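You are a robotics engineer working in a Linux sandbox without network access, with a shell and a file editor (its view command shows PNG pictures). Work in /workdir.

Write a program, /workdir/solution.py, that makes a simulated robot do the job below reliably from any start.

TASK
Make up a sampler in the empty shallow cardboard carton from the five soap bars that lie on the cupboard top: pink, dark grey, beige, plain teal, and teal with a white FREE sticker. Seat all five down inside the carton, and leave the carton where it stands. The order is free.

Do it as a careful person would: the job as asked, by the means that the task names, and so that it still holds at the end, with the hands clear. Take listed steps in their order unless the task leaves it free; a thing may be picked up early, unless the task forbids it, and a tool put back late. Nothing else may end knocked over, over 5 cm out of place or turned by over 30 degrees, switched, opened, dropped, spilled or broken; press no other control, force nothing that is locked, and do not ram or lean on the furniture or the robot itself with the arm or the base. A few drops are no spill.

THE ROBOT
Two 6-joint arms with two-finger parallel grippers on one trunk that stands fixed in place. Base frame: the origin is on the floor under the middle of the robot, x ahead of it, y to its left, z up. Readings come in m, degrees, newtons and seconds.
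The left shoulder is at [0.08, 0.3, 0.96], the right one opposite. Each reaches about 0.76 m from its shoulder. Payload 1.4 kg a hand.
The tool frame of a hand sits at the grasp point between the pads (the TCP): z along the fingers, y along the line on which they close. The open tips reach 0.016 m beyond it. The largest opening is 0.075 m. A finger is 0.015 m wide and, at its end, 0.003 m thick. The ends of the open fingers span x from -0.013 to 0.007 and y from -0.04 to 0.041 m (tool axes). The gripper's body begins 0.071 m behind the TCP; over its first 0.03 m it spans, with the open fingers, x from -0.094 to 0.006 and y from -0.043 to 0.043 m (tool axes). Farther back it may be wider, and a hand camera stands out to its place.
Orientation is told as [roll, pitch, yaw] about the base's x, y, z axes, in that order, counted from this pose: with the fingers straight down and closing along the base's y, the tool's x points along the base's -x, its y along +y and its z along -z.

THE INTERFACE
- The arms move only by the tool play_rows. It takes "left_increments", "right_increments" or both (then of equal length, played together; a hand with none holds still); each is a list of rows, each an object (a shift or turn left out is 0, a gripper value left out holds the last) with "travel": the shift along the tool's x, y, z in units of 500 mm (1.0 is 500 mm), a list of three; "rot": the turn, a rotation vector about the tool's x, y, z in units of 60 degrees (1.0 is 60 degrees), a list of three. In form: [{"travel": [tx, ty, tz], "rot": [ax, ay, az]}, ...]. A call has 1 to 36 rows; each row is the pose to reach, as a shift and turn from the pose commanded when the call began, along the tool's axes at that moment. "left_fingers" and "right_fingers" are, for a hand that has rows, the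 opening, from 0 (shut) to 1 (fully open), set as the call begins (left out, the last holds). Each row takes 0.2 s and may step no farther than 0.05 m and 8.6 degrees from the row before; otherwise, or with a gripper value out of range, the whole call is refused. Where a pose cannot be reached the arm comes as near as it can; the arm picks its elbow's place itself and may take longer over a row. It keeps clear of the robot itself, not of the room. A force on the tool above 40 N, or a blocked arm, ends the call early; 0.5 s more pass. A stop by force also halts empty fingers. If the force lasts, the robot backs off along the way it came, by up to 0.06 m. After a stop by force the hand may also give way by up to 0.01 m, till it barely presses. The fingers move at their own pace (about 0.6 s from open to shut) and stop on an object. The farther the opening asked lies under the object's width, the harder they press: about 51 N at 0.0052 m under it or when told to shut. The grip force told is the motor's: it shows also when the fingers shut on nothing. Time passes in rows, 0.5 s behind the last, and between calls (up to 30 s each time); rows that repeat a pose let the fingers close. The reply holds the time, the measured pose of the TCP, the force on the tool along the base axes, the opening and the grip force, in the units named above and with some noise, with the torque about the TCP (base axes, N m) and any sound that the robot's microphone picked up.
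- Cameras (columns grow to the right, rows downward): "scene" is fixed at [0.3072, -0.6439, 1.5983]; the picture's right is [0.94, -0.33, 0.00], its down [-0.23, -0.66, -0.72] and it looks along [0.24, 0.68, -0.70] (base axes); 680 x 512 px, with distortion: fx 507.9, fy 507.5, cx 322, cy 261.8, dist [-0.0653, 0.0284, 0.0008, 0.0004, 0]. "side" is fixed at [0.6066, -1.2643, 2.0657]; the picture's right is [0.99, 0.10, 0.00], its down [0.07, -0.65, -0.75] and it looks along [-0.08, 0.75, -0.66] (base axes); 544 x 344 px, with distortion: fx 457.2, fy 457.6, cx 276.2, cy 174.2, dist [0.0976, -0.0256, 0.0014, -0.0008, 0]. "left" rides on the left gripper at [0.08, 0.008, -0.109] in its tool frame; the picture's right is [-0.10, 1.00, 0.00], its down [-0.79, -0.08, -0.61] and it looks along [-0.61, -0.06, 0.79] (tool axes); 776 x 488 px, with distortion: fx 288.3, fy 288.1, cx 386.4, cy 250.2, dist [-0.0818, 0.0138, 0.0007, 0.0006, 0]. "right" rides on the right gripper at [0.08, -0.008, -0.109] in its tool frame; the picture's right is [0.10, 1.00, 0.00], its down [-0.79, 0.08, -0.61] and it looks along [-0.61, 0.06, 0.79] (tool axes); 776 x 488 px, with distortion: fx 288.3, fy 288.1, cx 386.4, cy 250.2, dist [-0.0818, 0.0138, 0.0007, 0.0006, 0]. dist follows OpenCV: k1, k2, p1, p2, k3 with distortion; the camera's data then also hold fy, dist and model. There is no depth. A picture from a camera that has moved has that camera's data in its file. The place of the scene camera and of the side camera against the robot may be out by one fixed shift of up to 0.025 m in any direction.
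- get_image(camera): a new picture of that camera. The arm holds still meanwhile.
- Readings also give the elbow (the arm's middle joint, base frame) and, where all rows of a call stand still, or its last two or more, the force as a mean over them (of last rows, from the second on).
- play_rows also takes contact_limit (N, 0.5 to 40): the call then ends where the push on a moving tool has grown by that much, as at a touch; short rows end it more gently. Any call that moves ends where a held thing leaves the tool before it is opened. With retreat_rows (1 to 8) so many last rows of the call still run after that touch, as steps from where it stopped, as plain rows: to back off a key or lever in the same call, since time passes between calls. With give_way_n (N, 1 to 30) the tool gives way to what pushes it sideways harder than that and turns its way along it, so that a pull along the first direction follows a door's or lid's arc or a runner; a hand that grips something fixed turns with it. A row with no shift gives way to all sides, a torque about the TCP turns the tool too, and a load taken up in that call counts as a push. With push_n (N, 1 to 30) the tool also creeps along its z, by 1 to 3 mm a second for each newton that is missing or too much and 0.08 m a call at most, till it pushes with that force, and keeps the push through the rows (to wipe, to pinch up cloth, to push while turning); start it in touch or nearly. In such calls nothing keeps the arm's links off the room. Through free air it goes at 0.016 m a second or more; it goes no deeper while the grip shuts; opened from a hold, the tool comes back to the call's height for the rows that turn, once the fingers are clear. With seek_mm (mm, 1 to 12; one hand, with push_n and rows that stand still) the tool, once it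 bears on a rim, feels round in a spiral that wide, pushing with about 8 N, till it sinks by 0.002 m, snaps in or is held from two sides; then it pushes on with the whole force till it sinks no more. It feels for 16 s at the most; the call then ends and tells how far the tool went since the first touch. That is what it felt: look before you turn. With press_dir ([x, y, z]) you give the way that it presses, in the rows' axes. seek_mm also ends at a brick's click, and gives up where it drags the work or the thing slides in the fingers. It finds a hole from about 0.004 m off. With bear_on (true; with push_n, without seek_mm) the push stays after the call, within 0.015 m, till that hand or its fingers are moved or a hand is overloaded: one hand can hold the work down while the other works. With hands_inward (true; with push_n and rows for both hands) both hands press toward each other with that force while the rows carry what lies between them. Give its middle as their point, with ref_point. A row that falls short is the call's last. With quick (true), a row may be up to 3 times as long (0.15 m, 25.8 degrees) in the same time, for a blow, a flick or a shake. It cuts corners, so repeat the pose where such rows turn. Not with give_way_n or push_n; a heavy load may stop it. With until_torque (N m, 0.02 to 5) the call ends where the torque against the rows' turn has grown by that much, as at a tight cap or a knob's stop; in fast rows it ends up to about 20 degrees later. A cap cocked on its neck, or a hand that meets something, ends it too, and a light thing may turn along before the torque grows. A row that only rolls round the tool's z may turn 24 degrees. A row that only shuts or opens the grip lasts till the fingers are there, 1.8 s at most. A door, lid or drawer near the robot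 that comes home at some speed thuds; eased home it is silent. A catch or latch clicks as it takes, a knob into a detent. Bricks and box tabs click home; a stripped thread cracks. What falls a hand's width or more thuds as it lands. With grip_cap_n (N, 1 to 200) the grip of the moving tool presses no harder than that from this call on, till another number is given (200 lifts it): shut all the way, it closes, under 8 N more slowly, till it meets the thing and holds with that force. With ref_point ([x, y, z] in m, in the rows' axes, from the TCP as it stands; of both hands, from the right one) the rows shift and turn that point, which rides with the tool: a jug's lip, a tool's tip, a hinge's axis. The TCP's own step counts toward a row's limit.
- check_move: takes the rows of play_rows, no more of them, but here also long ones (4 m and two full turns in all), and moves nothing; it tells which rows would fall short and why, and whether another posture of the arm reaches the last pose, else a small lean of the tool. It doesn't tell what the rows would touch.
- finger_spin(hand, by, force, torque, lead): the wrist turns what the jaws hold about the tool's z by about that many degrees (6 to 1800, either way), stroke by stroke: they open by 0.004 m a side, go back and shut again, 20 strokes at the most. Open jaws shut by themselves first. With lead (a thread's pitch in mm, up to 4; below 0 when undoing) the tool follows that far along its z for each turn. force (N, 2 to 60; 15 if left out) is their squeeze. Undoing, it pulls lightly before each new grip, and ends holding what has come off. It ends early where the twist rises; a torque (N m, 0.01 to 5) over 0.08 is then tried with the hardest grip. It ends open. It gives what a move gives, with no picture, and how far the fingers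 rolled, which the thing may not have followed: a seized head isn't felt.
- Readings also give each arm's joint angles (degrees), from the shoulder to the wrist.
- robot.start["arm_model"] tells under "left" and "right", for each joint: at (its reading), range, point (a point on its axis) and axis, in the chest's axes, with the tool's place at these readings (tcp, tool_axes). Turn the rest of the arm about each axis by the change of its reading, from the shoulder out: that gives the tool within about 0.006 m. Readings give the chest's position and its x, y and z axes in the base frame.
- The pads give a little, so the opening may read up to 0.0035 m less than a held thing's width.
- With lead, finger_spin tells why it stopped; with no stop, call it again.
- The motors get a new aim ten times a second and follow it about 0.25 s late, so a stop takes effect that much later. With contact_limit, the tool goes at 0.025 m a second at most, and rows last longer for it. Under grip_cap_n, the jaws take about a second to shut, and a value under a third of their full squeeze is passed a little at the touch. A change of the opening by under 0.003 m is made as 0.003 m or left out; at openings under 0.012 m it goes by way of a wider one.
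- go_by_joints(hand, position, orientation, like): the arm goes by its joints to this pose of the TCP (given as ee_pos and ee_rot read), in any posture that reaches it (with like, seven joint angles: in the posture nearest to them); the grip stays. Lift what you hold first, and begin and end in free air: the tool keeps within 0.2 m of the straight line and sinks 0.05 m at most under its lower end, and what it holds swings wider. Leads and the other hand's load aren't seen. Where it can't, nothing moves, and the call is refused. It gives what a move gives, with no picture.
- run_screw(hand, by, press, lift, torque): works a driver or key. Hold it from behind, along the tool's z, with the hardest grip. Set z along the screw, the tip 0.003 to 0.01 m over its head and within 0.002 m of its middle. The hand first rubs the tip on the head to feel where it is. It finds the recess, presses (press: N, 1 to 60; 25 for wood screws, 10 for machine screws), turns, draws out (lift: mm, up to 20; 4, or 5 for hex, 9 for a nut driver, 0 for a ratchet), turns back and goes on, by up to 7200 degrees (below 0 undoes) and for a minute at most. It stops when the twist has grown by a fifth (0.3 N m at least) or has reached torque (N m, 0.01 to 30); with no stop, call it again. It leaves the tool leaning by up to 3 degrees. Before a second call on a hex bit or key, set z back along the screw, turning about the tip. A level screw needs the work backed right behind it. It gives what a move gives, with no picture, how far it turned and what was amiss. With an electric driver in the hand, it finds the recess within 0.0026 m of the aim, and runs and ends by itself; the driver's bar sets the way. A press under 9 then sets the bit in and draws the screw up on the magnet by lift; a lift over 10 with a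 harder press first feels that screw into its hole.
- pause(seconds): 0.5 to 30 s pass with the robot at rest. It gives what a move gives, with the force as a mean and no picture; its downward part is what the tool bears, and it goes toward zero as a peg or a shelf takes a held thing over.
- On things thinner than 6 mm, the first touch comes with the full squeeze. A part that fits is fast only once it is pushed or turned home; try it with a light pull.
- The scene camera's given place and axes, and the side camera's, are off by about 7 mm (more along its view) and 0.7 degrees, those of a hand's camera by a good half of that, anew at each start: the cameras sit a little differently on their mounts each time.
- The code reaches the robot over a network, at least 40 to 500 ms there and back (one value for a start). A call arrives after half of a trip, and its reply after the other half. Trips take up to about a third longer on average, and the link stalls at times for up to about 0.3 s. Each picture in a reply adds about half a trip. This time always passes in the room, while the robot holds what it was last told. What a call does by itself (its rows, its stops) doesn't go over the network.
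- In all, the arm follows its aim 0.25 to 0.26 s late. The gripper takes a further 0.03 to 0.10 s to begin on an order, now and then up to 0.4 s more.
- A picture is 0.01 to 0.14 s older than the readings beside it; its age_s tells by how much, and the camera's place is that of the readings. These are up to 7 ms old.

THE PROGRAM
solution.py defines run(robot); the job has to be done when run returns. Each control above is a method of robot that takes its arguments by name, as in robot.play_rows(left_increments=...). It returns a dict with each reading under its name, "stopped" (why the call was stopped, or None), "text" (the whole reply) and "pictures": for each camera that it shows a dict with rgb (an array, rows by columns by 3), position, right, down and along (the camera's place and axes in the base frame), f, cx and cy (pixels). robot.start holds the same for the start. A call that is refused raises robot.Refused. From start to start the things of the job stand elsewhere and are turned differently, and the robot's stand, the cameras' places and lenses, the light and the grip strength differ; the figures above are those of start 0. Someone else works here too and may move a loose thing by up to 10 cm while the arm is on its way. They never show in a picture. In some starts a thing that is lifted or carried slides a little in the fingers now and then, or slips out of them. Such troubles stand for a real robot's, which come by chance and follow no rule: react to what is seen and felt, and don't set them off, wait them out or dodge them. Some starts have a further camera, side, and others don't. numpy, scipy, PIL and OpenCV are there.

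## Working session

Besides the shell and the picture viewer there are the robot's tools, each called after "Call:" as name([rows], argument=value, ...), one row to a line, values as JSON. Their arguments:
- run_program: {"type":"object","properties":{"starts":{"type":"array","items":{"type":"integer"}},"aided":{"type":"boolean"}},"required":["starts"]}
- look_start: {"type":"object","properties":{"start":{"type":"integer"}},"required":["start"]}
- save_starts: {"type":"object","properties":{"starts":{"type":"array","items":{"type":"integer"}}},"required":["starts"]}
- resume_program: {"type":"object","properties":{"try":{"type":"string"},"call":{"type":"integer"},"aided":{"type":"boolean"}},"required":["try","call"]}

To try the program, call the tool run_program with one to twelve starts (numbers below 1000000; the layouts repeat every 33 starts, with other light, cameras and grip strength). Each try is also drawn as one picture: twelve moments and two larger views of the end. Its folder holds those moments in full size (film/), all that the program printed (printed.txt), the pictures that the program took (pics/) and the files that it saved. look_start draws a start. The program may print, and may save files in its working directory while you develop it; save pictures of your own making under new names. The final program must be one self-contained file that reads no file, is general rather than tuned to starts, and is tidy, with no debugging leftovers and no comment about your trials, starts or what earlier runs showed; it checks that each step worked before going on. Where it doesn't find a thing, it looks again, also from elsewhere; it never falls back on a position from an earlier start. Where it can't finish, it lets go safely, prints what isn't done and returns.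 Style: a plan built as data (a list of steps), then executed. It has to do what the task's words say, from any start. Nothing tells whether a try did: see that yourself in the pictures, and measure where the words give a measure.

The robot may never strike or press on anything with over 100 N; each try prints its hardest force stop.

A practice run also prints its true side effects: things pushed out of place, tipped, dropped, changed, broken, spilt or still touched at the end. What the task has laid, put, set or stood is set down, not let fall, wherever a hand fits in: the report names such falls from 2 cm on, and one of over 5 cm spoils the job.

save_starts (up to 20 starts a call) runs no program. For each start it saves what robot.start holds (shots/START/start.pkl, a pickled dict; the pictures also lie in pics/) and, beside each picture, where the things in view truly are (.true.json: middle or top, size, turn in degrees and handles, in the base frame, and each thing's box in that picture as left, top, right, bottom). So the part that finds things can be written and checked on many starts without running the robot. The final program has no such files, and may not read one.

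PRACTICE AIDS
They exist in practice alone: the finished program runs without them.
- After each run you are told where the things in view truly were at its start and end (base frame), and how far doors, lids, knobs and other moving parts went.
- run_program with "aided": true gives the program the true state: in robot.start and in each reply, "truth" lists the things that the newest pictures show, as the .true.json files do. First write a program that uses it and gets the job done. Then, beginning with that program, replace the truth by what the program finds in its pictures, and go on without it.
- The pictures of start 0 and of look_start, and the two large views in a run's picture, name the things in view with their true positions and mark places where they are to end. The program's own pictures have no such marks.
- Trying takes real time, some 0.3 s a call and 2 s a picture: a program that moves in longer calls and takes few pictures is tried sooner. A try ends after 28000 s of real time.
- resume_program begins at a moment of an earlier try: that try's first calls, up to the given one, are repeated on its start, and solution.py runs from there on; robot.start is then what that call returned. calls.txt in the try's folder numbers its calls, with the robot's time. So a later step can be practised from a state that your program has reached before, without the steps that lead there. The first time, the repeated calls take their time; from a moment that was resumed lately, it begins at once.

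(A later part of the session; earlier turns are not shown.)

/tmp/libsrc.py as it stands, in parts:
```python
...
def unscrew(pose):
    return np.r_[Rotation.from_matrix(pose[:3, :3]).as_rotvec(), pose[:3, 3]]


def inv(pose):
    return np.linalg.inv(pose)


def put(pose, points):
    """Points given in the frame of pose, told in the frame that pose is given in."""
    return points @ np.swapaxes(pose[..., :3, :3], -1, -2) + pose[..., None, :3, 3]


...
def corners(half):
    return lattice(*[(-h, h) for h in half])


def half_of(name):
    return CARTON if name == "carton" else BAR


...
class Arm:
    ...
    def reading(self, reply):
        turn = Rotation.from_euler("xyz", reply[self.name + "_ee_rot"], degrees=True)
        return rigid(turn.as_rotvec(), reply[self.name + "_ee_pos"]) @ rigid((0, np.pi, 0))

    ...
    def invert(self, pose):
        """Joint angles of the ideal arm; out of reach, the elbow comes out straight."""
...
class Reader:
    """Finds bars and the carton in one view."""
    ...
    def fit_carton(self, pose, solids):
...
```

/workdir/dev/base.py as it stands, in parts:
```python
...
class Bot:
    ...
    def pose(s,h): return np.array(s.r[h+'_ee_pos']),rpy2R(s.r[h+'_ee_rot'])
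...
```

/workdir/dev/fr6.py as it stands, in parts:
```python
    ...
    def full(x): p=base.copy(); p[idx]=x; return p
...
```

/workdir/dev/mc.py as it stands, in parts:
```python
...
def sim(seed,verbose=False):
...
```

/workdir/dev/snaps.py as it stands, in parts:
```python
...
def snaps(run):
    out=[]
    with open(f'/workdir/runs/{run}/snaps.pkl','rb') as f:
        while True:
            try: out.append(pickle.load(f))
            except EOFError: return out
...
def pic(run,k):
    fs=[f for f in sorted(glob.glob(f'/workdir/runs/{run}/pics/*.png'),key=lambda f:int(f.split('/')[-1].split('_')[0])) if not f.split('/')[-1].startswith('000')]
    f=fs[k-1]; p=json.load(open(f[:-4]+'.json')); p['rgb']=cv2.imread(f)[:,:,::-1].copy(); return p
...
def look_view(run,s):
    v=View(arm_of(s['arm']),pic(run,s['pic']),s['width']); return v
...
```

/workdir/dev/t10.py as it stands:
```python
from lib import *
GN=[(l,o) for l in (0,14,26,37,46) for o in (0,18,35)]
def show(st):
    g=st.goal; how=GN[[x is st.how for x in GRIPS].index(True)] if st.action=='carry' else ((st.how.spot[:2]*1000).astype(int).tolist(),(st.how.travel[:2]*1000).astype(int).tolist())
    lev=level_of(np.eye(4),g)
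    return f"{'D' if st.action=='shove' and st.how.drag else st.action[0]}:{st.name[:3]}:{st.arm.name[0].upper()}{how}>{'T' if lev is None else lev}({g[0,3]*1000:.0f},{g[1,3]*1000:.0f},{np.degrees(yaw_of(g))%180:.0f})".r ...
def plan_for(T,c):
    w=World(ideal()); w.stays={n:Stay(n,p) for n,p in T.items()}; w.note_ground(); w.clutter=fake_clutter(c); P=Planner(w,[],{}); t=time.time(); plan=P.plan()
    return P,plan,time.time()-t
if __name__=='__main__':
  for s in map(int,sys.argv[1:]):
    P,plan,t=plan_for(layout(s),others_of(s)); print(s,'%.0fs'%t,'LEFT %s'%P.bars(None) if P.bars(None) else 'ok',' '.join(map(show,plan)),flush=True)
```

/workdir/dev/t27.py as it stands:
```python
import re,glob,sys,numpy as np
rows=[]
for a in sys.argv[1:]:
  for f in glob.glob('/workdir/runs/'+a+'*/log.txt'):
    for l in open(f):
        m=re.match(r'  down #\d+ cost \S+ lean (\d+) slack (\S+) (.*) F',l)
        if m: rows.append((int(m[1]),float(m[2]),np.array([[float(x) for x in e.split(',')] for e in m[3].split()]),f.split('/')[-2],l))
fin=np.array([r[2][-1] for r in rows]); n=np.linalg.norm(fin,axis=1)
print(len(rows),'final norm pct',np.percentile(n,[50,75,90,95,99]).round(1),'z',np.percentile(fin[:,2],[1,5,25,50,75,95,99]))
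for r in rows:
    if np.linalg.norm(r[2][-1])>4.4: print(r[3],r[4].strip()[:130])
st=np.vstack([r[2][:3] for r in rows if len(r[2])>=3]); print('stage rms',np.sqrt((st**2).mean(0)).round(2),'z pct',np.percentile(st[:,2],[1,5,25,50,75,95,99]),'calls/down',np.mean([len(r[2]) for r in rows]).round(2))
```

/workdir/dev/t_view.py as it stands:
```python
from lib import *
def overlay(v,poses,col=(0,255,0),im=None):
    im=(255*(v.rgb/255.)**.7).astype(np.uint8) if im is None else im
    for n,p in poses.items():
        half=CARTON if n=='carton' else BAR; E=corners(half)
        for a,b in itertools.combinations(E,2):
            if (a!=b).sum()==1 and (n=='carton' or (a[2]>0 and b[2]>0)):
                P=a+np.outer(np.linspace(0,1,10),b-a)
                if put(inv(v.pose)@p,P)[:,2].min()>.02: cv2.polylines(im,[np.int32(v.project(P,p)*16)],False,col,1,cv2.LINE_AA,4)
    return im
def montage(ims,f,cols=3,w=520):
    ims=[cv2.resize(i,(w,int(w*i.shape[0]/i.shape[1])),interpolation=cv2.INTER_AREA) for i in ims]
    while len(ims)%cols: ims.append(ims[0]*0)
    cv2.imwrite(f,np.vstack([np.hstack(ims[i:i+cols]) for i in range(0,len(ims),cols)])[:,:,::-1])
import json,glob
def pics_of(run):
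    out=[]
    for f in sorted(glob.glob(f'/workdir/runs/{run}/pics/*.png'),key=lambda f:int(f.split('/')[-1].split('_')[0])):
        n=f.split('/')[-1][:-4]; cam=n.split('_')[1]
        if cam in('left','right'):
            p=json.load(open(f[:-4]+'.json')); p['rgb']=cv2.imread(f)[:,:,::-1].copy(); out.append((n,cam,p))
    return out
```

Call:
run_program(starts=[132,135,136,149,146,140], aided=true)

```text
start 132: the program ran to its end; ended at 809 s after 417 calls; force stops 0; side effects: none; picture: runs/033_start132/film.png
truly, at the start (base frame, m): soap bar middle [0.476, 0.223, 0.87], turned 94.0 degrees; soap carton middle [0.67, 0.019, 0.891], turned 8.0 degrees; soap bar middle [0.494, -0.327, 0.87], turned -94.0 degrees; soap bar middle [0.586, 0.347, 0.87], turned 12.0 degrees; soap bar middle [0.726, 0.278, 0.87], turned -88.0 degrees; stickered soap bar middle [0.606, -0.298, 0.87], turned 69.0 degrees; right cupboard door middle [0.431, -0.424, 0.67], turned to 0.0 degrees (shut 0.0, open 108.0); left cupboard door middle [0.431, 0.124, 0.67], turned to 0.0 degrees (shut 0.0, open 108.0); kitchen scale tare button middle [0.514, -0.565, 0.879], slid to -0.0 (shut 0.0, open 0.002); kitchen scale middle [0.6, -0.51, 0.869], turned -90.0 degrees; rubber stamp middle [0.802, -0.35, 0.899], turned -90.0 degrees
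truly, at the end (base frame, m): soap bar middle [0.761, 0.029, 0.874], turned 100.0 degrees; soap carton middle [0.67, 0.019, 0.891], turned 8.0 degrees; soap bar middle [0.62, 0.016, 0.874], turned -83.0 degrees; soap bar middle [0.689, 0.021, 0.874], turned -80.0 degrees; soap bar middle [0.611, 0.011, 0.895], turned -53.0 degrees; stickered soap bar middle [0.693, 0.021, 0.895], turned -54.0 degrees; kitchen scale tare button middle [0.514, -0.565, 0.879], slid to -0.0 (shut 0.0, open 0.002); kitchen scale middle [0.6, -0.51, 0.869], turned -90.0 degrees; right cupboard door middle [0.431, -0.424, 0.67], turned to 0.0 degrees (shut 0.0, open 108.0)
truly, parts that move: right cupboard door turns from 0 (shut) to 108 (open) degrees: 0 at the start, 0 to 0 on the way, 0 at the end; left cupboard door turns from 0 (shut) to 108 (open) degrees: 0 at the start, 0 to 0 on the way, 0 at the end; kitchen scale tare button slides from 0 (shut) to 2 (open) mm: -0 at the start, -0 to -0 on the way, -0 at the end
Planning anew: the pink bar has moved.
Planning anew: the beige bar has moved.
Planning anew: the beige bar has moved.
All five bars are seated in the carton.

start 135: the program ran to its end; ended at 549 s after 277 calls; force stops 0; side effects: none; picture: runs/033_start135/film.png
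truly, at the start (base frame, m): soap bar middle [0.529, 0.178, 0.87], turned -31.0 degrees; soap carton middle [0.623, -0.024, 0.891], turned 10.0 degrees; soap bar middle [0.447, -0.351, 0.87], turned -107.0 degrees; soap bar middle [0.545, 0.29, 0.87], turned 5.0 degrees; soap bar middle [0.66, 0.196, 0.87], turned -78.0 degrees; stickered soap bar middle [0.439, -0.224, 0.87], turned -173.0 degrees; right cupboard door middle [0.381, -0.474, 0.67], turned to 0.0 degrees (shut 0.0, open 108.0); left cupboard door middle [0.381, 0.074, 0.67], turned to 0.0 degrees (shut 0.0, open 108.0); kitchen scale tare button middle [0.464, -0.615, 0.879], slid to -0.0 (shut 0.0, open 0.002); kitchen scale middle [0.55, -0.56, 0.869], turned -90.0 degrees
truly, at the end (base frame, m): soap bar middle [0.711, -0.012, 0.874], turned -81.0 degrees; soap carton middle [0.623, -0.024, 0.891], turned 10.0 degrees; soap bar middle [0.574, -0.039, 0.874], turned -79.0 degrees; soap bar middle [0.648, -0.028, 0.874], turned -81.0 degrees; soap bar middle [0.563, -0.035, 0.895], turned -65.0 degrees; stickered soap bar middle [0.677, -0.013, 0.895], turned -110.0 degrees; kitchen scale tare button middle [0.464, -0.615, 0.879], slid to -0.0 (shut 0.0, open 0.002); kitchen scale middle [0.55, -0.56, 0.869], turned -90.0 degrees; right cupboard door middle [0.381, -0.474, 0.67], turned to 0.0 degrees (shut 0.0, open 108.0)
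truly, parts that move: right cupboard door turns from 0 (shut) to 108 (open) degrees: 0 at the start, 0 to 0 on the way, 0 at the end; left cupboard door turns from 0 (shut) to 108 (open) degrees: 0 at the start, 0 to 0 on the way, 0 at the end; kitchen scale tare button slides from 0 (shut) to 2 (open) mm: -0 at the start, -0 to -0 on the way, -0 at the end
All five bars are seated in the carton.

start 136: the program ran to its end; ended at 708 s after 376 calls; force stops 0; side effects: none; picture: runs/033_start136/film.png
truly, at the start (base frame, m): soap bar middle [0.482, 0.171, 0.87], turned 71.0 degrees; soap carton middle [0.624, -0.063, 0.891], turned 165.0 degrees; soap bar middle [0.653, -0.36, 0.87], turned 3.0 degrees; soap bar middle [0.608, 0.279, 0.87], turned 90.0 degrees; soap bar middle [0.71, 0.127, 0.87], turned -86.0 degrees; stickered soap bar middle [0.49, -0.322, 0.87], turned 82.0 degrees; right cupboard door middle [0.431, -0.474, 0.67], turned to 0.0 degrees (shut 0.0, open 108.0); left cupboard door middle [0.431, 0.074, 0.67], turned to 0.0 degrees (shut 0.0, open 108.0); kitchen scale middle [0.6, -0.56, 0.869], turned -90.0 degrees; kitchen scale tare button middle [0.514, -0.615, 0.879], slid to -0.0 (shut 0.0, open 0.002); rubber stamp middle [0.802, -0.4, 0.899], turned -90.0 degrees
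truly, at the end (base frame, m): soap bar middle [0.709, -0.09, 0.874], turned 74.0 degrees; soap carton middle [0.625, -0.063, 0.891], turned 165.0 degrees; soap bar middle [0.561, -0.033, 0.874], turned 74.0 degrees; soap bar middle [0.687, -0.078, 0.895], turned -120.0 degrees; soap bar middle [0.586, -0.035, 0.895], turned -16.0 degrees; stickered soap bar middle [0.646, -0.05, 0.874], turned 74.0 degrees; kitchen scale tare button middle [0.514, -0.615, 0.879], slid to -0.0 (shut 0.0, open 0.002); kitchen scale middle [0.6, -0.56, 0.869], turned -90.0 degrees
truly, parts that move: right cupboard door turns from 0 (shut) to 108 (open) degrees: 0 at the start, 0 to 0 on the way, 0 at the end; left cupboard door turns from 0 (shut) to 108 (open) degrees: 0 at the start, 0 to 0 on the way, 0 at the end; kitchen scale tare button slides from 0 (shut) to 2 (open) mm: -0 at the start, -0 to -0 on the way, -0 at the end
Planning anew: there is no way to take the dark grey bar.
All five bars are seated in the carton.

start 149: the program ran to its end; ended at 779 s after 448 calls; force stops 0; side effects: none; picture: runs/033_start149/film.png
truly, at the start (base frame, m): soap bar middle [0.529, 0.18, 0.87], turned 4.0 degrees; soap carton middle [0.69, -0.073, 0.891], turned -20.0 degrees; soap bar middle [0.534, -0.373, 0.87], turned -133.0 degrees; soap bar middle [0.491, 0.311, 0.87], turned 29.0 degrees; soap bar middle [0.698, 0.254, 0.87], turned 136.0 degrees; stickered soap bar middle [0.534, -0.261, 0.87], turned -2.0 degrees; right cupboard door middle [0.431, -0.474, 0.67], turned to 0.0 degrees (shut 0.0, open 108.0); left cupboard door middle [0.431, 0.074, 0.67], turned to 0.0 degrees (shut 0.0, open 108.0); kitchen scale middle [0.6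, -0.56, 0.869], turned -90.0 degrees; rubber stamp middle [0.802, -0.4, 0.899], turned -90.0 degrees
truly, at the end (base frame, m): soap bar middle [0.641, -0.045, 0.874], turned 70.0 degrees; soap carton middle [0.691, -0.074, 0.891], turned -20.0 degrees; soap bar middle [0.771, -0.108, 0.874], turned -113.0 degrees; soap bar middle [0.722, -0.084, 0.895], turned 55.0 degrees; soap bar middle [0.641, -0.056, 0.895], turned -125.0 degrees; stickered soap bar middle [0.708, -0.079, 0.874], turned 66.0 degrees; kitchen scale tare button middle [0.514, -0.615, 0.879], slid to -0.0 (shut 0.0, open 0.002); kitchen scale middle [0.6, -0.56, 0.869], turned -90.0 degrees
truly, parts that move: right cupboard door turns from 0 (shut) to 108 (open) degrees: 0 at the start, 0 to 0 on the way, 0 at the end; left cupboard door turns from 0 (shut) to 108 (open) degrees: 0 at the start, 0 to 0 on the way, 0 at the end; kitchen scale tare button slides from 0 (shut) to 2 (open) mm: -0 at the start, -0 to -0 on the way, -0 at the end
All five bars are seated in the carton.

start 146: the program ran to its end; ended at 466 s after 234 calls; force stops 0; side effects: none; picture: runs/033_start146/film.png
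truly, at the start (base frame, m): soap bar middle [0.536, 0.222, 0.87], turned 71.0 degrees; soap carton middle [0.5, 0.01, 0.891], turned -90.0 degrees; soap bar middle [0.521, -0.318, 0.87], turned 4.0 degrees; soap bar middle [0.557, 0.343, 0.87], turned 179.0 degrees; soap bar middle [0.665, 0.165, 0.87], turned 84.0 degrees; stickered soap bar middle [0.468, -0.211, 0.87], turned -154.0 degrees; right cupboard door middle [0.381, -0.424, 0.67], turned to 0.0 degrees (shut 0.0, open 108.0); kitchen scale middle [0.55, -0.51, 0.869], turned -90.0 degrees; left cupboard door middle [0.381, 0.124, 0.67], turned to 0.0 degrees (shut 0.0, open 108.0); rubber stamp middle [0.752, -0.35, 0.899], turned -90.0 degrees
truly, at the end (base frame, m): soap bar middle [0.51, 0.01, 0.874], turned 0.0 degrees; soap carton middle [0.5, 0.01, 0.891], turned -90.0 degrees; soap bar middle [0.508, -0.071, 0.874], turned -1.0 degrees; soap bar middle [0.508, 0.093, 0.874], turned 180.0 degrees; soap bar middle [0.499, 0.056, 0.895], turned 90.0 degrees; stickered soap bar middle [0.502, -0.05, 0.895], turned -166.0 degrees; kitchen scale tare button middle [0.464, -0.565, 0.879], slid to -0.0 (shut 0.0, open 0.002); kitchen scale middle [0.55, -0.51, 0.869], turned -90.0 degrees; right cupboard door middle [0.381, -0.424, 0.67], turned to 0.0 degrees (shut 0.0, open 108.0)
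truly, parts that move: right cupboard door turns from 0 (shut) to 108 (open) degrees: 0 at the start, 0 to 0 on the way, 0 at the end; left cupboard door turns from 0 (shut) to 108 (open) degrees: 0 at the start, 0 to 0 on the way, 0 at the end; kitchen scale tare button slides from 0 (shut) to 2 (open) mm: -0 at the start, -0 to -0 on the way, -0 at the end
Planning anew: the right arm was stopped: stopped in row 9 (right hand): the held thing left the tool; the commanded pose is now the measured one.
All five bars are seated in the carton.

start 140: the program ran to its end; ended at 375 s after 196 calls; force stops 0; side effects: none; picture: runs/033_start140/film.png
truly, at the start (base frame, m): soap bar middle [0.497, 0.145, 0.87], turned -5.0 degrees; soap carton middle [0.5, -0.04, 0.891], turned -90.0 degrees; soap bar middle [0.459, -0.397, 0.87], turned 38.0 degrees; soap bar middle [0.446, 0.28, 0.87], turned -19.0 degrees; soap bar middle [0.657, 0.07, 0.87], turned 124.0 degrees; stickered soap bar middle [0.508, -0.25, 0.87], turned 72.0 degrees; right cupboard door middle [0.381, -0.474, 0.67], turned to 0.0 degrees (shut 0.0, open 108.0); kitchen scale middle [0.55, -0.56, 0.869], turned -90.0 degrees; left cupboard door middle [0.381, 0.074, 0.67], turned to 0.0 degrees (shut 0.0, open 108.0); rubber stamp middle [0.752, -0.4, 0.899], turned -90.0 degrees
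truly, at the end (base frame, m): soap bar middle [0.508, 0.015, 0.895], turned 1.0 degrees; soap carton middle [0.5, -0.041, 0.891], turned -90.0 degrees; soap bar middle [0.51, -0.117, 0.874], turned 0.0 degrees; soap bar middle [0.507, -0.035, 0.874], turned 0.0 degrees; soap bar middle [0.506, -0.087, 0.895], turned -179.0 degrees; stickered soap bar middle [0.507, 0.047, 0.874], turned 1.0 degrees; kitchen scale tare button middle [0.464, -0.615, 0.879], slid to -0.0 (shut 0.0, open 0.002); kitchen scale middle [0.55, -0.56, 0.869], turned -90.0 degrees; right cupboard door middle [0.381, -0.474, 0.67], turned to 0.0 degrees (shut 0.0, open 108.0)
truly, parts that move: right cupboard door turns from 0 (shut) to 108 (open) degrees: 0 at the start, 0 to 0 on the way, 0 at the end; left cupboard door turns from 0 (shut) to 108 (open) degrees: 0 at the start, 0 to 0 on the way, 0 at the end; kitchen scale tare button slides from 0 (shut) to 2 (open) mm: -0 at the start, -0 to -0 on the way, -0 at the end
All five bars are seated in the carton.
```

```bash
cd /workdir; python3 dev/t27.py 033_; grep -vE '^  (down|up|release)' runs/033_start132/log.txt | grep -B6 -A4 TROUBLE | cut -c1-200
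```

```text
102 final norm pct [1.4 1.9 3.  3.6 5.5] z [-4.99 -2.95 -1.    0.    1.    2.95  3.  ]
033_start132 down #97 cost 2.5 lean 41 slack 0.12 -2,-1,-4 -1,0,4 1,1,5 1,-1,-1 -2,1,-1 3,0,4 -2,0,-5 F [7.3 3.6 0.4]
033_start132 down #193 cost 3.2 lean 44 slack 0.23 1,-1,1 -2,-1,0 -2,1,-2 3,0,2 -1,0,-7 2,1,7 -2,0,-4 F [ 6.6 -1.8  0.2]
033_start132 down #228 cost 2.9 lean 38 slack 0.22 -1,-1,-10 -2,-1,-1 2,3,9 -1,0,2 2,1,0 -1,-2,-7 0,0,0 1,1,8 F [-2.4 -0.7 -1.5]
033_start132 down #357 cost 0.9 lean 51 slack 0.20 1,-1,4 -1,0,-2 0,0,-5 2,0,-1 0,0,3 1,-1,8 -2,1,-5 F [ 3.1 -0.9  0.6]
stage rms [1.11 0.76 3.19] z pct [-8.95 -5.   -1.75  0.    2.    6.    9.  ] calls/down 4.71
  look #66 c2.5 p2.6 wob 3.4
  look #79 c9.0 p+ wob 2.4
  done False (1,-3,-14|82) carton (665,15,878|7)
PLAN #79 7s s:pin:L([-30,-2],[39,0])>0(41,-4,89)
STEP #79 t=191 s:pin:L([-30,-2],[39,0])>0(41,-4,89)
  look #82 p7.5 c7.3 s1.6 d0.8 wob 0.7
  TROUBLE #82 Outdated the pink bar has moved w 0.0746
PLAN #84 5s s:pin:R([-30,-2],[39,0])>0(44,-4,90)
STEP #84 t=207 s:pin:R([-30,-2],[39,0])>0(44,-4,90)
  look #86 c1.4 p2.1 wob 1.6
  look #90 c3.4 p3.7 wob 4.1
--
  look #201 c0.4 t0.9 s1.6 d0.7 p0.7 b+ wob 0.9
  done False (-17,-3,-16|-95) carton (670,19,890|7)
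PLAN #201 3s s:bei:R([-30,-4],[29,1])>0(12,-3,90)
STEP #201 t=372 s:bei:R([-30,-4],[29,1])>0(12,-3,90)
  look #204 c0.9 p1.6 b2.2 wob 1.6
  look #208 c10.9 wob 1.0
  TROUBLE #208 Outdated the beige bar has moved w 0.0000
PLAN #210 2s s:bei:L([-30,-4],[29,1])>0(11,-1,91)
STEP #210 t=395 s:bei:L([-30,-4],[29,1])>0(11,-1,91)
  look #212 c11.3 t1.0 s1.5 d0.7 p+ b+ wob 1.2
  TROUBLE #212 Outdated the beige bar has moved w 0.0747
PLAN #214 3s s:bei:R([-30,-4],[39,1])>0(10,-2,93)
STEP #214 t=410 s:bei:R([-30,-4],[39,1])>0(10,-2,93)
  look #216 c1.6 p2.0 b2.3 wob 2.1
  look #220 c6.5 t1.1 p1.7 b1.7 wob 2.5
```

```bash
cd /workdir/dev; python3 snaps.py 033_start132 79 82 208 212 220 90; grep -hE 'look.* c([5-9]|[1-9][0-9])\.' ../runs/03[0-3]_*/log.txt | wc -l; grep -hE 'look' ../runs/03[0-3]_*/log.txt | wc -l; grep -E 'look.* c([5-9]|[1-9][0-9])\.' ../runs/03[0-3]_*/log.txt | cut -c9-150
```

```text
13
1329
031_start66/log.txt:  look #252 c6.1 b+ p6.3 wob 4.3
031_start70/log.txt:  look #174 c5.1 wob 1.8 held None
032_start100/log.txt:  look #35 c6.1 t0.8 b0.9 p1.3 wob 0.6
032_start112/log.txt:  look #187 c5.5 wob 0.7 held [-0.1  0.3 -0.3] [-0.4 -0.5 -0.4]
032_start119/log.txt:  look #37 t1.2 c6.6 p1.3 b1.6 wob 1.3
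032_start99/log.txt:  look #127 c7.8 b+ wob 2.7
033_start132/log.txt:  look #79 c9.0 p+ wob 2.4
033_start132/log.txt:  look #82 p7.5 c7.3 s1.6 d0.8 wob 0.7
033_start132/log.txt:  look #208 c10.9 wob 1.0
033_start132/log.txt:  look #212 c11.3 t1.0 s1.5 d0.7 p+ b+ wob 1.2
033_start132/log.txt:  look #220 c6.5 t1.1 p1.7 b1.7 wob 2.5
033_start136/log.txt:  look #168 c5.6 wob 1.7 held None
033_start136/log.txt:  look #186 c5.4 d1.6 wob 2.9
```

View /workdir/view/a.png

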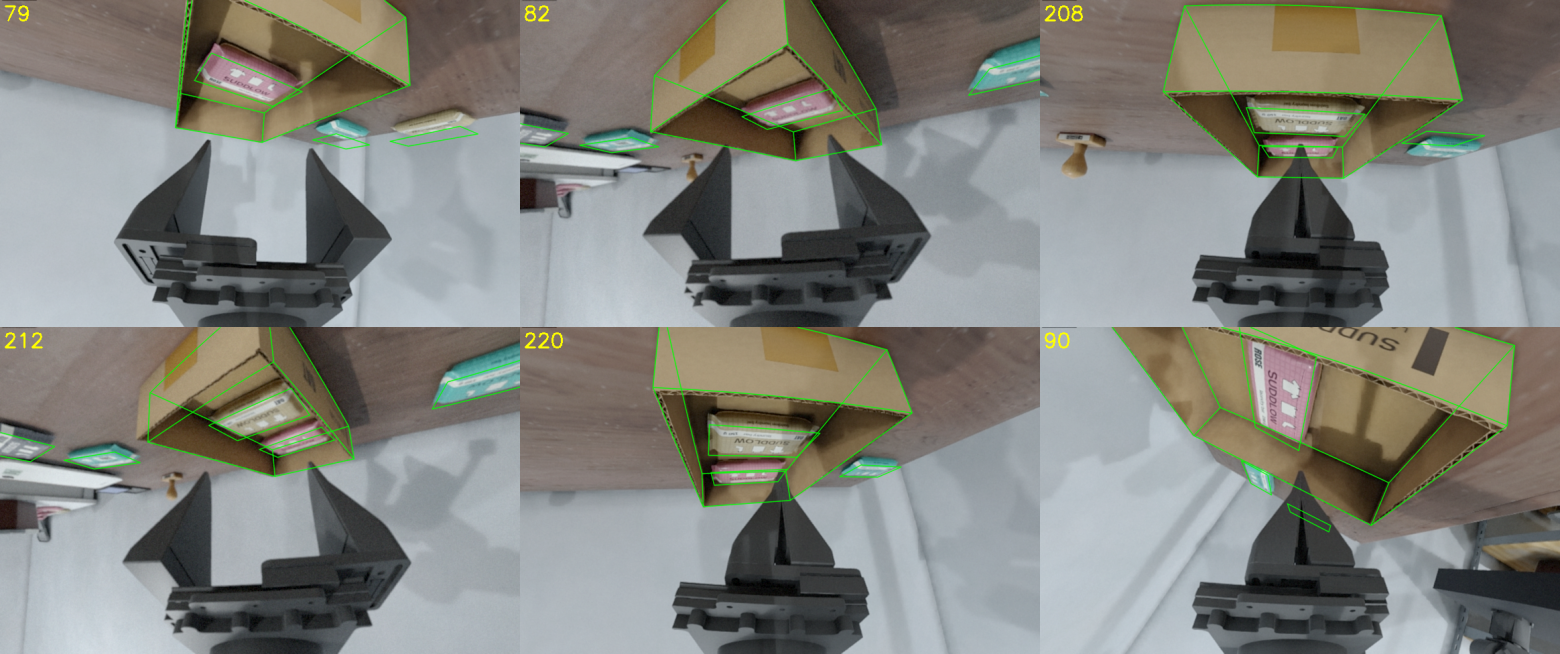

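```bash
cd /workdir/dev; cat > t30.py <<'E'
from snaps import *
np.set_printoptions(precision=1,suppress=True,linewidth=220)
for run,calls in (('033_start132',(66,79,82,86,90,201,204,208,212,216,220)),('031_start66',(252,254,257)),('032_start99',(127,129)),('033_start136',(168,186))):
  S=snaps(run)
  for c in calls:
    k=[i for i,x in enumerate(S) if x['kind']=='look' and x['call']==c][0]; s=S[k]; v=look_view(run,s); p=pic(run,s['pic'])
    rows=[x for x in S[:k] if x['kind']=='rows'][-1]; r=rows['reply']; arm=v.arm
    f=Reader(v).fit_carton(s['before']['carton'][0],[])
    cam=s['before']['carton'][0]@inv(f.pose)@v.pose if f else v.pose
    d=unscrew(inv(v.pose@inv(arm.mount))@cam@inv(arm.mount))
    print(run[4:],c,arm.name,'q',np.degrees(v.joints),'dq since',np.degrees(v.joints-arm.invert(arm.reading(r))),'tool err',np.degrees(d[:3]),d[3:]*1000,'age',p.get('age_s'),'F',np.array(r[arm.name+'_force']),np.array(r[arm.name+'_moment']))
E
python3 t30.py
```

```text
start132 66 right q [32.6 55.2 31.7 53.   8.4 14.5] dq since [ 0.  -0.1  0.2 -0.1  0.1 -0. ] tool err [ 0.1  0.  -0. ] [ 3.7 -2.7  0.3] age 0.029 F [3.3 0.7 1.9] [0. 0. 0.]
start132 79 right q [29.8 41.5 57.  30.8  1.5 -1.9] dq since [ 0.  -0.1  0.  -0.1  0.1 -0.1] tool err [-0.2 -1.9 -0.1] [-12.1   1.1  -5.6] age 0.04 F [7.2 4.8 2.7] [-0.1  0.  -0. ]
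start132 82 left q [-26.8  40.9  61.8  34.5  -3.1  -7.6] dq since [-0.   0.1 -0.2  0.  -0.1 -0. ] tool err [ 0.7  0.8 -0.6] [ 9.2 -3.8  6.1] age 0.021 F [-0.8  0.5  0. ] [ 0.   0.1 -0. ]
start132 86 right q [29.1 40.8 59.  30.7  1.1 -1.5] dq since [ 0.  -0.   0.  -0.   0.1 -0. ] tool err [ 0.4  0.4 -0. ] [ 0.9 -0.9  0. ] age 0.043 F [-4.4 -3.5 -2. ] [0.  0.1 0. ]
start132 90 right q [ 28.8  56.7  32.9  46.6 -17.9 -67. ] dq since [ 0.  -0.3  0.5 -0.4  0.1 -0. ] tool err [-0.6  0.6 -0. ] [ 3.5  3.4 -0.5] age 0.02 F [ 1.5  0.7 -2. ] [-0. -0. -0.]
start132 201 left q [-27.3  35.1  67.9  32.7  -4.1  -7.1] dq since [-0.   0.  -0.1  0.1 -0.  -0. ] tool err [-0.  -0.1 -0.1] [ 0.6  0.3 -0. ] age 0.03 F [ 5.1 -2.5  0.9] [ 0.   0.1 -0.1]
start132 204 right q [29.9 35.1 68.  27.1  1.2 -1.8] dq since [ 0.  -0.1  0.1 -0.   0.1 -0. ] tool err [ 0.3 -0.1 -0. ] [ 0.1 -0.7 -0.4] age 0.044 F [-2.9 -1.4 -0.8] [-0.   0.1 -0. ]
start132 208 right q [33.5 57.5 28.7 49.3 16.  21.7] dq since [ 0.  -0.1  0.3 -0.   0.  -0.1] tool err [ 0.9  1.9 -0.5] [14.4 -6.2  6.2] age 0.05 F [-10.5  -8.6  -3.5] [ 0.1 -0.1  0. ]
start132 212 left q [-26.5  38.1  60.5  38.6  -3.2  -7.6] dq since [ 0.   0.1 -0.1  0.1  0.   0. ] tool err [-2.2 -1.5  1.3] [ -3.   -1.7 -16.7] age 0.037 F [-5.6  2.5 -1.9] [ 0.1  0.  -0.1]
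start132 216 right q [29.7 35.2 67.2 27.5  1.2 -1.7] dq since [ 0.  -0.   0.1 -0.   0.1 -0. ] tool err [0.6 0.2 0.3] [-1.7 -0.9  0.6] age 0.029 F [-3.  -2.8 -0.4] [-0.   0.1  0.1]
start132 220 right q [28.7 53.3 36.7 45.4 -3.  11.2] dq since [ 0.  -0.2  0.3 -0.2  0.1 -0.1] tool err [0.5 0.4 0.2] [-8.7 -4.   5.2] age 0.021 F [-8.7 -4.3 -2.4] [ 0.  -0.1 -0. ]
start66 252 right q [28.8 40.6 57.6 30.9  0.9 -2.2] dq since [-0.   0.   0.1 -0.1  0.   0. ] tool err [ 0.1 -1.  -0.1] [-8.8 -0.  -4.6] age 0.045 F [7.9 4.7 3.3] [-0.   0.1 -0. ]
start66 254 right q [29.1 39.3 62.7 28.5  1.  -1.6] dq since [ 0.  -0.1  0.2 -0.2  0.   0. ] tool err [1.3 0.8 0.2] [5.6 0.3 1.7] age 0.028 F [6.7 3.5 1.2] [-0.1  0.1  0. ]
start66 257 right q [32.3 55.2 36.  41.4 16.2 20.4] dq since [ 0.  -0.2 -0.1 -0.3  0.   0. ] tool err [-0.1  0.3 -0. ] [ 3.8 -1.8  0.3] age 0.025 F [-11.1  -7.9  -4. ] [ 0.1 -0.1  0.1]
start99 127 right q [29.4 42.4 54.3 32.4  1.7 -1.7] dq since [-0.   0.1 -0.4  0.1  0.  -0. ] tool err [-0.5 -1.1 -0.1] [-9.6 -3.2 -8.5] age 0.05 F [7.  5.1 2.4] [-0.   0.  -0.1]
start99 129 right q [29.4 38.5 64.1 28.3  1.6 -1.8] dq since [-0.  0. -0. -0.  0.  0.] tool err [ 0.1  0.3 -0.1] [2.2 2.2 0.3] age 0.029 F [5.9 3.9 1.5] [-0.1  0.1 -0. ]
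start136 168 right q [ 17.1  53.9  40.3  47.4 -31.3 -52. ] dq since [ 0.  -0.2  0.4 -0.3  0.   0.1] tool err [ 0.  -0.1 -0.1] [ 7.   4.1 -5.3] age 0.051 F [ 8.4  2.3 -0.3] [-0.  0.  0.]
start136 186 right q [-11.2  40.2  48.8  62.7   0.7  -0. ] dq since [ 0.   0.2 -0.4  0.2  0.1  0.1] tool err [ 0.4  0.  -0.1] [-0.5 12.  -3.4] age 0.034 F [ 6.8 -1.   1.5] [ 0.  -0.   0.1]
```

```bash
cd /workdir/dev; sed -n 20,60p mc.py; export OMP_NUM_THREADS=1 OPENBLAS_NUM_THREADS=1; (timeout 560 python3 mc.py 1000 1040 > /tmp/a.txt 2>&1 &) ; timeout 560 python3 mc.py 1040 1080 > /tmp/b.txt 2>&1; sleep 5; cut -c1-200 /tmp/a.txt /tmp/b.txt | tail -90
```

```text
    s,T,c,rng=gen(seed); log=[]; t0=time.time(); w=World(ideal()); w.clutter=fake_clutter(c); c0=T['carton']; tmax=0
    w.stays={n:Stay(n,p) for n,p in T.items()}; w.note_ground()
    for k in range(36):
        w.stays={n:Stay(n,p) for n,p in T.items()}; P=Planner(w,[],{})
        if not P.bars(None): break
        t=time.time(); st=P.next_steps(); tight=P.margins is TIGHT; tmax=max(tmax,time.time()-t)
        if not st: break
        st=st[0]; log.append('!'*tight+show(st)); goal=T['carton']@st.goal
        for _ in range(50):
            if st.action=='carry': q=flat(*(goal[:3,3]+np.r_[rng.normal(0,.003,2),0]),yaw_of(goal)+rng.normal(0,.03))
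            else:
                inside=in_carton(T['carton'],goal); d=np.cross(UP,st.how.travel)/np.linalg.norm(st.how.travel)
                tr=st.how.travel*(1+rng.normal(-.003,.002)/np.linalg.norm(st.how.travel))+d*rng.normal(0,.002)
                q=slides(T[st.name],[Stroke(st.how.spot+d*rng.normal(0,.002),tr,st.how.drag)],(.02 if inside else .064)*np.exp(rng.normal(0,.2)))[0,rng.integers(3) if st.how.drag else 1,-1]
            if fits(T,st.name,q): break
        else: q=goal
        lev=level_of(T['carton'],T[st.name]); row=P.row(lev) if st.action=='shove' and lev is not None else []
        P.things[st.name]=q; close_up(P,row); T={n:P.things[n] for n in T}
    left=[n for n in NAMES if level_of(T['carton'],T[n]) is None]
    print(seed,'L%d'%s,'carton(%.0f,%.0f|%.0f)'%(*c0[:2,3]*1000,np.degrees(yaw_of(c0))),'%.0fs max%.0fs'%(time.time()-t0,tmax),len(log),'FAIL '+str(left) if left else 'ok','tight'*any('!' in l for l in log),' '.join(log) if left or verbose or len(log)>20 else '',flush=True)
    return T,w
if __name__=='__main__':
    a=sys.argv[1:]
    if a[0]=='v': 
        for seed in a[1:]: sim(int(seed),True)
    else:
        for seed in range(*map(int,a)): sim(seed)
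1000 L3 carton(614,-24|-111) 6s max2s 5 ok  
1001 L18 carton(506,-20|-178) 16s max4s 6 ok  
1002 L6 carton(566,10|20) 10s max3s 5 ok  
1003 L5 carton(614,89|80) 6s max2s 5 ok  
1004 L13 carton(561,-1|121) 12s max3s 7 ok  
1005 L8 carton(518,-33|172) 18s max5s 6 ok  
1006 L5 carton(608,85|-59) 12s max5s 6 ok  
1007 L1 carton(553,81|142) 12s max3s 6 ok  
1008 L4 carton(653,-52|124) 14s max4s 8 FAIL ['plain teal']  c:pin:L(37,0)>T(256,-0,116) c:pin:R(46,0)>0(-82,-0,90) c:dar:R(46,18)>0(-6,0,90) c:sti:R(46,0)>0(82,-7,90) s:bei:L([29,53],[-14,-88])>T(270
1009 L14 carton(486,10|39) 16s max5s 5 ok  
1010 L6 carton(595,35|89) 12s max2s 8 ok  
1011 L5 carton(610,71|124) 10s max2s 7 ok  
1012 L13 carton(600,-3|59) 7s max2s 5 ok  
1013 L2 carton(450,-36|157) 17s max6s 5 ok  
1014 L5 carton(637,91|-96) 5s max2s 5 ok  
1015 L11 carton(523,16|-127) 12s max4s 5 ok  
1016 L6 carton(576,1|-6) 10s max3s 6 ok  
1017 L19 carton(432,-101|-30) 15s max5s 5 ok  
1018 L19 carton(429,-86|64) 16s max5s 6 ok  
1019 L6 carton(585,-4|74) 8s max2s 5 ok  
1020 L19 carton(420,-127|-24) 14s max5s 6 ok  
1021 L3 carton(595,-22|163) 13s max3s 7 ok  
1022 L19 carton(436,-95|87) 14s max5s 6 ok  
1023 L5 carton(637,104|-84) 25s max19s 7 ok tight 
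1024 L5 carton(623,80|-165) 22s max4s 13 ok  
1025 L14 carton(494,-9|52) 14s max4s 5 ok  
1026 L6 carton(559,3|-3) 11s max3s 6 ok  
1027 L12 carton(546,30|177) 14s max4s 6 ok  
1028 L5 carton(599,98|-9) 17s max2s 11 ok  
1029 L11 carton(533,12|-3) 13s max4s 6 ok  
1030 L4 carton(613,-34|70) 6s max2s 5 ok  
1031 L17 carton(711,-80|76) 18s max5s 16 ok tight 
1032 L16 carton(630,65|-50) 10s max2s 9 ok  
1033 L11 carton(552,46|139) 10s max3s 5 ok  
1034 L6 carton(582,10|-129) 8s max2s 5 ok  
1035 L3 carton(637,-14|-178) 22s max6s 14 ok  
1036 L4 carton(615,-72|-46) 18s max9s 8 ok  
1040 L4 carton(640,-68|119) 10s max2s 6 FAIL ['plain teal']  c:pin:L(37,0)>T(263,3,101) c:pin:R(46,0)>0(-82,0,90) c:dar:R(37,35)>0(-0,-7,90) c:sti:R(37,35)>0(82,-7,90) c:bei:L(37,0)>T(248,-23,101) c:b
1041 L17 carton(685,-55|0) 7s max5s 2 FAIL ['pink', 'beige', 'plain teal'] tight c:dar:R(46,0)>0(-47,0,90) !c:sti:R(46,0)>1(-47,-17,180)
1042 L13 carton(583,-5|30) 13s max4s 7 ok  
1043 L13 carton(580,-12|32) 9s max3s 6 ok  
1044 L3 carton(651,-27|106) 5s max1s 6 ok  
1045 L14 carton(496,27|17) 14s max5s 6 ok  
1046 L0 carton(678,16|-28) 7s max5s 2 FAIL ['beige', 'plain teal', 'stickered teal'] tight c:dar:R(46,18)>0(-53,7,90) !c:pin:L(46,0)>1(-57,-17,0)
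1047 L2 carton(451,-34|-83) 16s max5s 5 ok  
1048 L13 carton(554,27|-144) 16s max6s 6 ok  
1049 L18 carton(525,-13|9) 15s max4s 7 ok  
1050 L4 carton(601,-56|100) 9s max2s 7 ok  
1051 L1 carton(535,72|3) 13s max4s 5 ok  
1052 L6 carton(592,22|-124) 11s max3s 6 ok  
1053 L5 carton(595,101|-59) 10s max2s 6 ok  
1054 L3 carton(641,-29|-123) 17s max5s 11 ok  
1055 L9 carton(557,-67|-47) 9s max3s 5 ok  
1056 L6 carton(567,18|104) 9s max3s 6 ok  
1057 L16 carton(616,36|83) 6s max2s 5 ok  
1058 L9 carton(574,-51|140) 10s max3s 6 ok  
1059 L12 carton(551,14|160) 11s max3s 5 ok  
1060 L0 carton(655,21|-145) 16s max4s 11 ok  
1061 L19 carton(409,-117|15) 17s max5s 6 ok  
1062 L19 carton(402,-74|-168) 16s max5s 5 ok  
1063 L8 carton(527,-48|38) 11s max3s 5 ok  
1064 L19 carton(398,-124|-83) 16s max5s 6 ok  
1065 L18 carton(513,-8|-147) 14s max4s 6 ok  
1066 L9 carton(572,-52|77) 9s max3s 5 ok  
1067 L0 carton(687,5|-48) 7s max4s 2 FAIL ['beige', 'plain teal', 'stickered teal'] tight !c:dar:R(46,0)>0(-53,0,90) !c:pin:L(46,0)>1(-52,-9,15)
1068 L0 carton(679,-1|-127) 5s max3s 2 FAIL ['beige', 'plain teal', 'stickered teal'] tight c:dar:R(46,18)>0(47,7,90) !c:pin:L(46,35)>1(47,0,90)
1069 L10 carton(516,97|-99) 13s max4s 6 ok  
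1070 L17 carton(710,-77|-20) 18s max2s 18 ok tight 
1071 L14 carton(529,-5|118) 18s max6s 7 ok  
1072 L13 carton(580,18|5) 15s max3s 10 ok  
1073 L8 carton(516,-40|-12) 12s max4s 5 ok  
1074 L5 carton(624,94|-49) 16s max5s 11 ok  
1075 L17 carton(695,-96|-57) 11s max2s 12 ok  
1076 L16 carton(621,65|75) 8s max3s 6 ok  
1077 L14 carton(495,21|89) 13s max5s 6 ok  
1078 L19 carton(403,-111|-90) 17s max5s 6 ok  
1079 L2 carton(456,-24|19) 16s max5s 5 ok  
```

```bash
cd /workdir/dev; export OMP_NUM_THREADS=1 OPENBLAS_NUM_THREADS=1; cat > t31.py <<'E'
from mc import *
np.set_printoptions(precision=2,suppress=True,linewidth=200)
ims=[]
for seed in map(int,sys.argv[1:]):
    T,w=sim(seed,True); pickle.dump((T,w.ground,[k.distances for k in w.clutter]),open('cache/mc%d.pkl'%seed,'wb'))
    im=np.full((500,600,3),255,np.uint8); px=lambda p:np.int32(np.c_[300-p[:,1]*700,500-(p[:,0]-.25)*700])
    cv2.polylines(im,[px(w.ground[:,0])],True,(200,200,200))
    for n,p in T.items():
        cv2.polylines(im,[px(put(p,corners(half_of(n))[[0,2,6,4]]))],True,(0,0,255) if n=='plain teal' else (0,0,0))
    cv2.putText(im,str(seed),(5,20),0,.7,(0,0,0)); ims.append(im)
cv2.imwrite('/workdir/view/a.png',np.vstack([np.hstack(ims[:3]),np.hstack(ims[3:6])]))
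E
python3 t31.py 1008 1040 1041 1046 1067 1068 | cut -c1-420
```

```text
1008 L4 carton(653,-52|124) 14s max4s 8 FAIL ['plain teal']  c:pin:L(37,0)>T(256,-0,116) c:pin:R(46,0)>0(-82,-0,90) c:dar:R(46,18)>0(-6,0,90) c:sti:R(46,0)>0(82,-7,90) s:bei:L([29,53],[-14,-88])>T(270,-81,119) c:bei:L(37,0)>T(239,-25,96) c:bei:R(46,18)>1(-62,0,75) s:pla:L([-2,50],[-29,-5])>T(86,-137,19)
1040 L4 carton(640,-68|119) 10s max2s 6 FAIL ['plain teal']  c:pin:L(37,0)>T(263,3,101) c:pin:R(46,0)>0(-82,0,90) c:dar:R(37,35)>0(-0,-7,90) c:sti:R(37,35)>0(82,-7,90) c:bei:L(37,0)>T(248,-23,101) c:bei:R(46,18)>1(-71,0,75)
1041 L17 carton(685,-55|0) 8s max6s 2 FAIL ['pink', 'beige', 'plain teal'] tight c:dar:R(46,0)>0(-47,0,90) !c:sti:R(46,0)>1(-47,-17,180)
1046 L0 carton(678,16|-28) 8s max6s 2 FAIL ['beige', 'plain teal', 'stickered teal'] tight c:dar:R(46,18)>0(-53,7,90) !c:pin:L(46,0)>1(-57,-17,0)
1067 L0 carton(687,5|-48) 8s max4s 2 FAIL ['beige', 'plain teal', 'stickered teal'] tight !c:dar:R(46,0)>0(-53,0,90) !c:pin:L(46,0)>1(-52,-9,15)
1068 L0 carton(679,-1|-127) 5s max3s 2 FAIL ['beige', 'plain teal', 'stickered teal'] tight c:dar:R(46,18)>0(47,7,90) !c:pin:L(46,35)>1(47,0,90)
```

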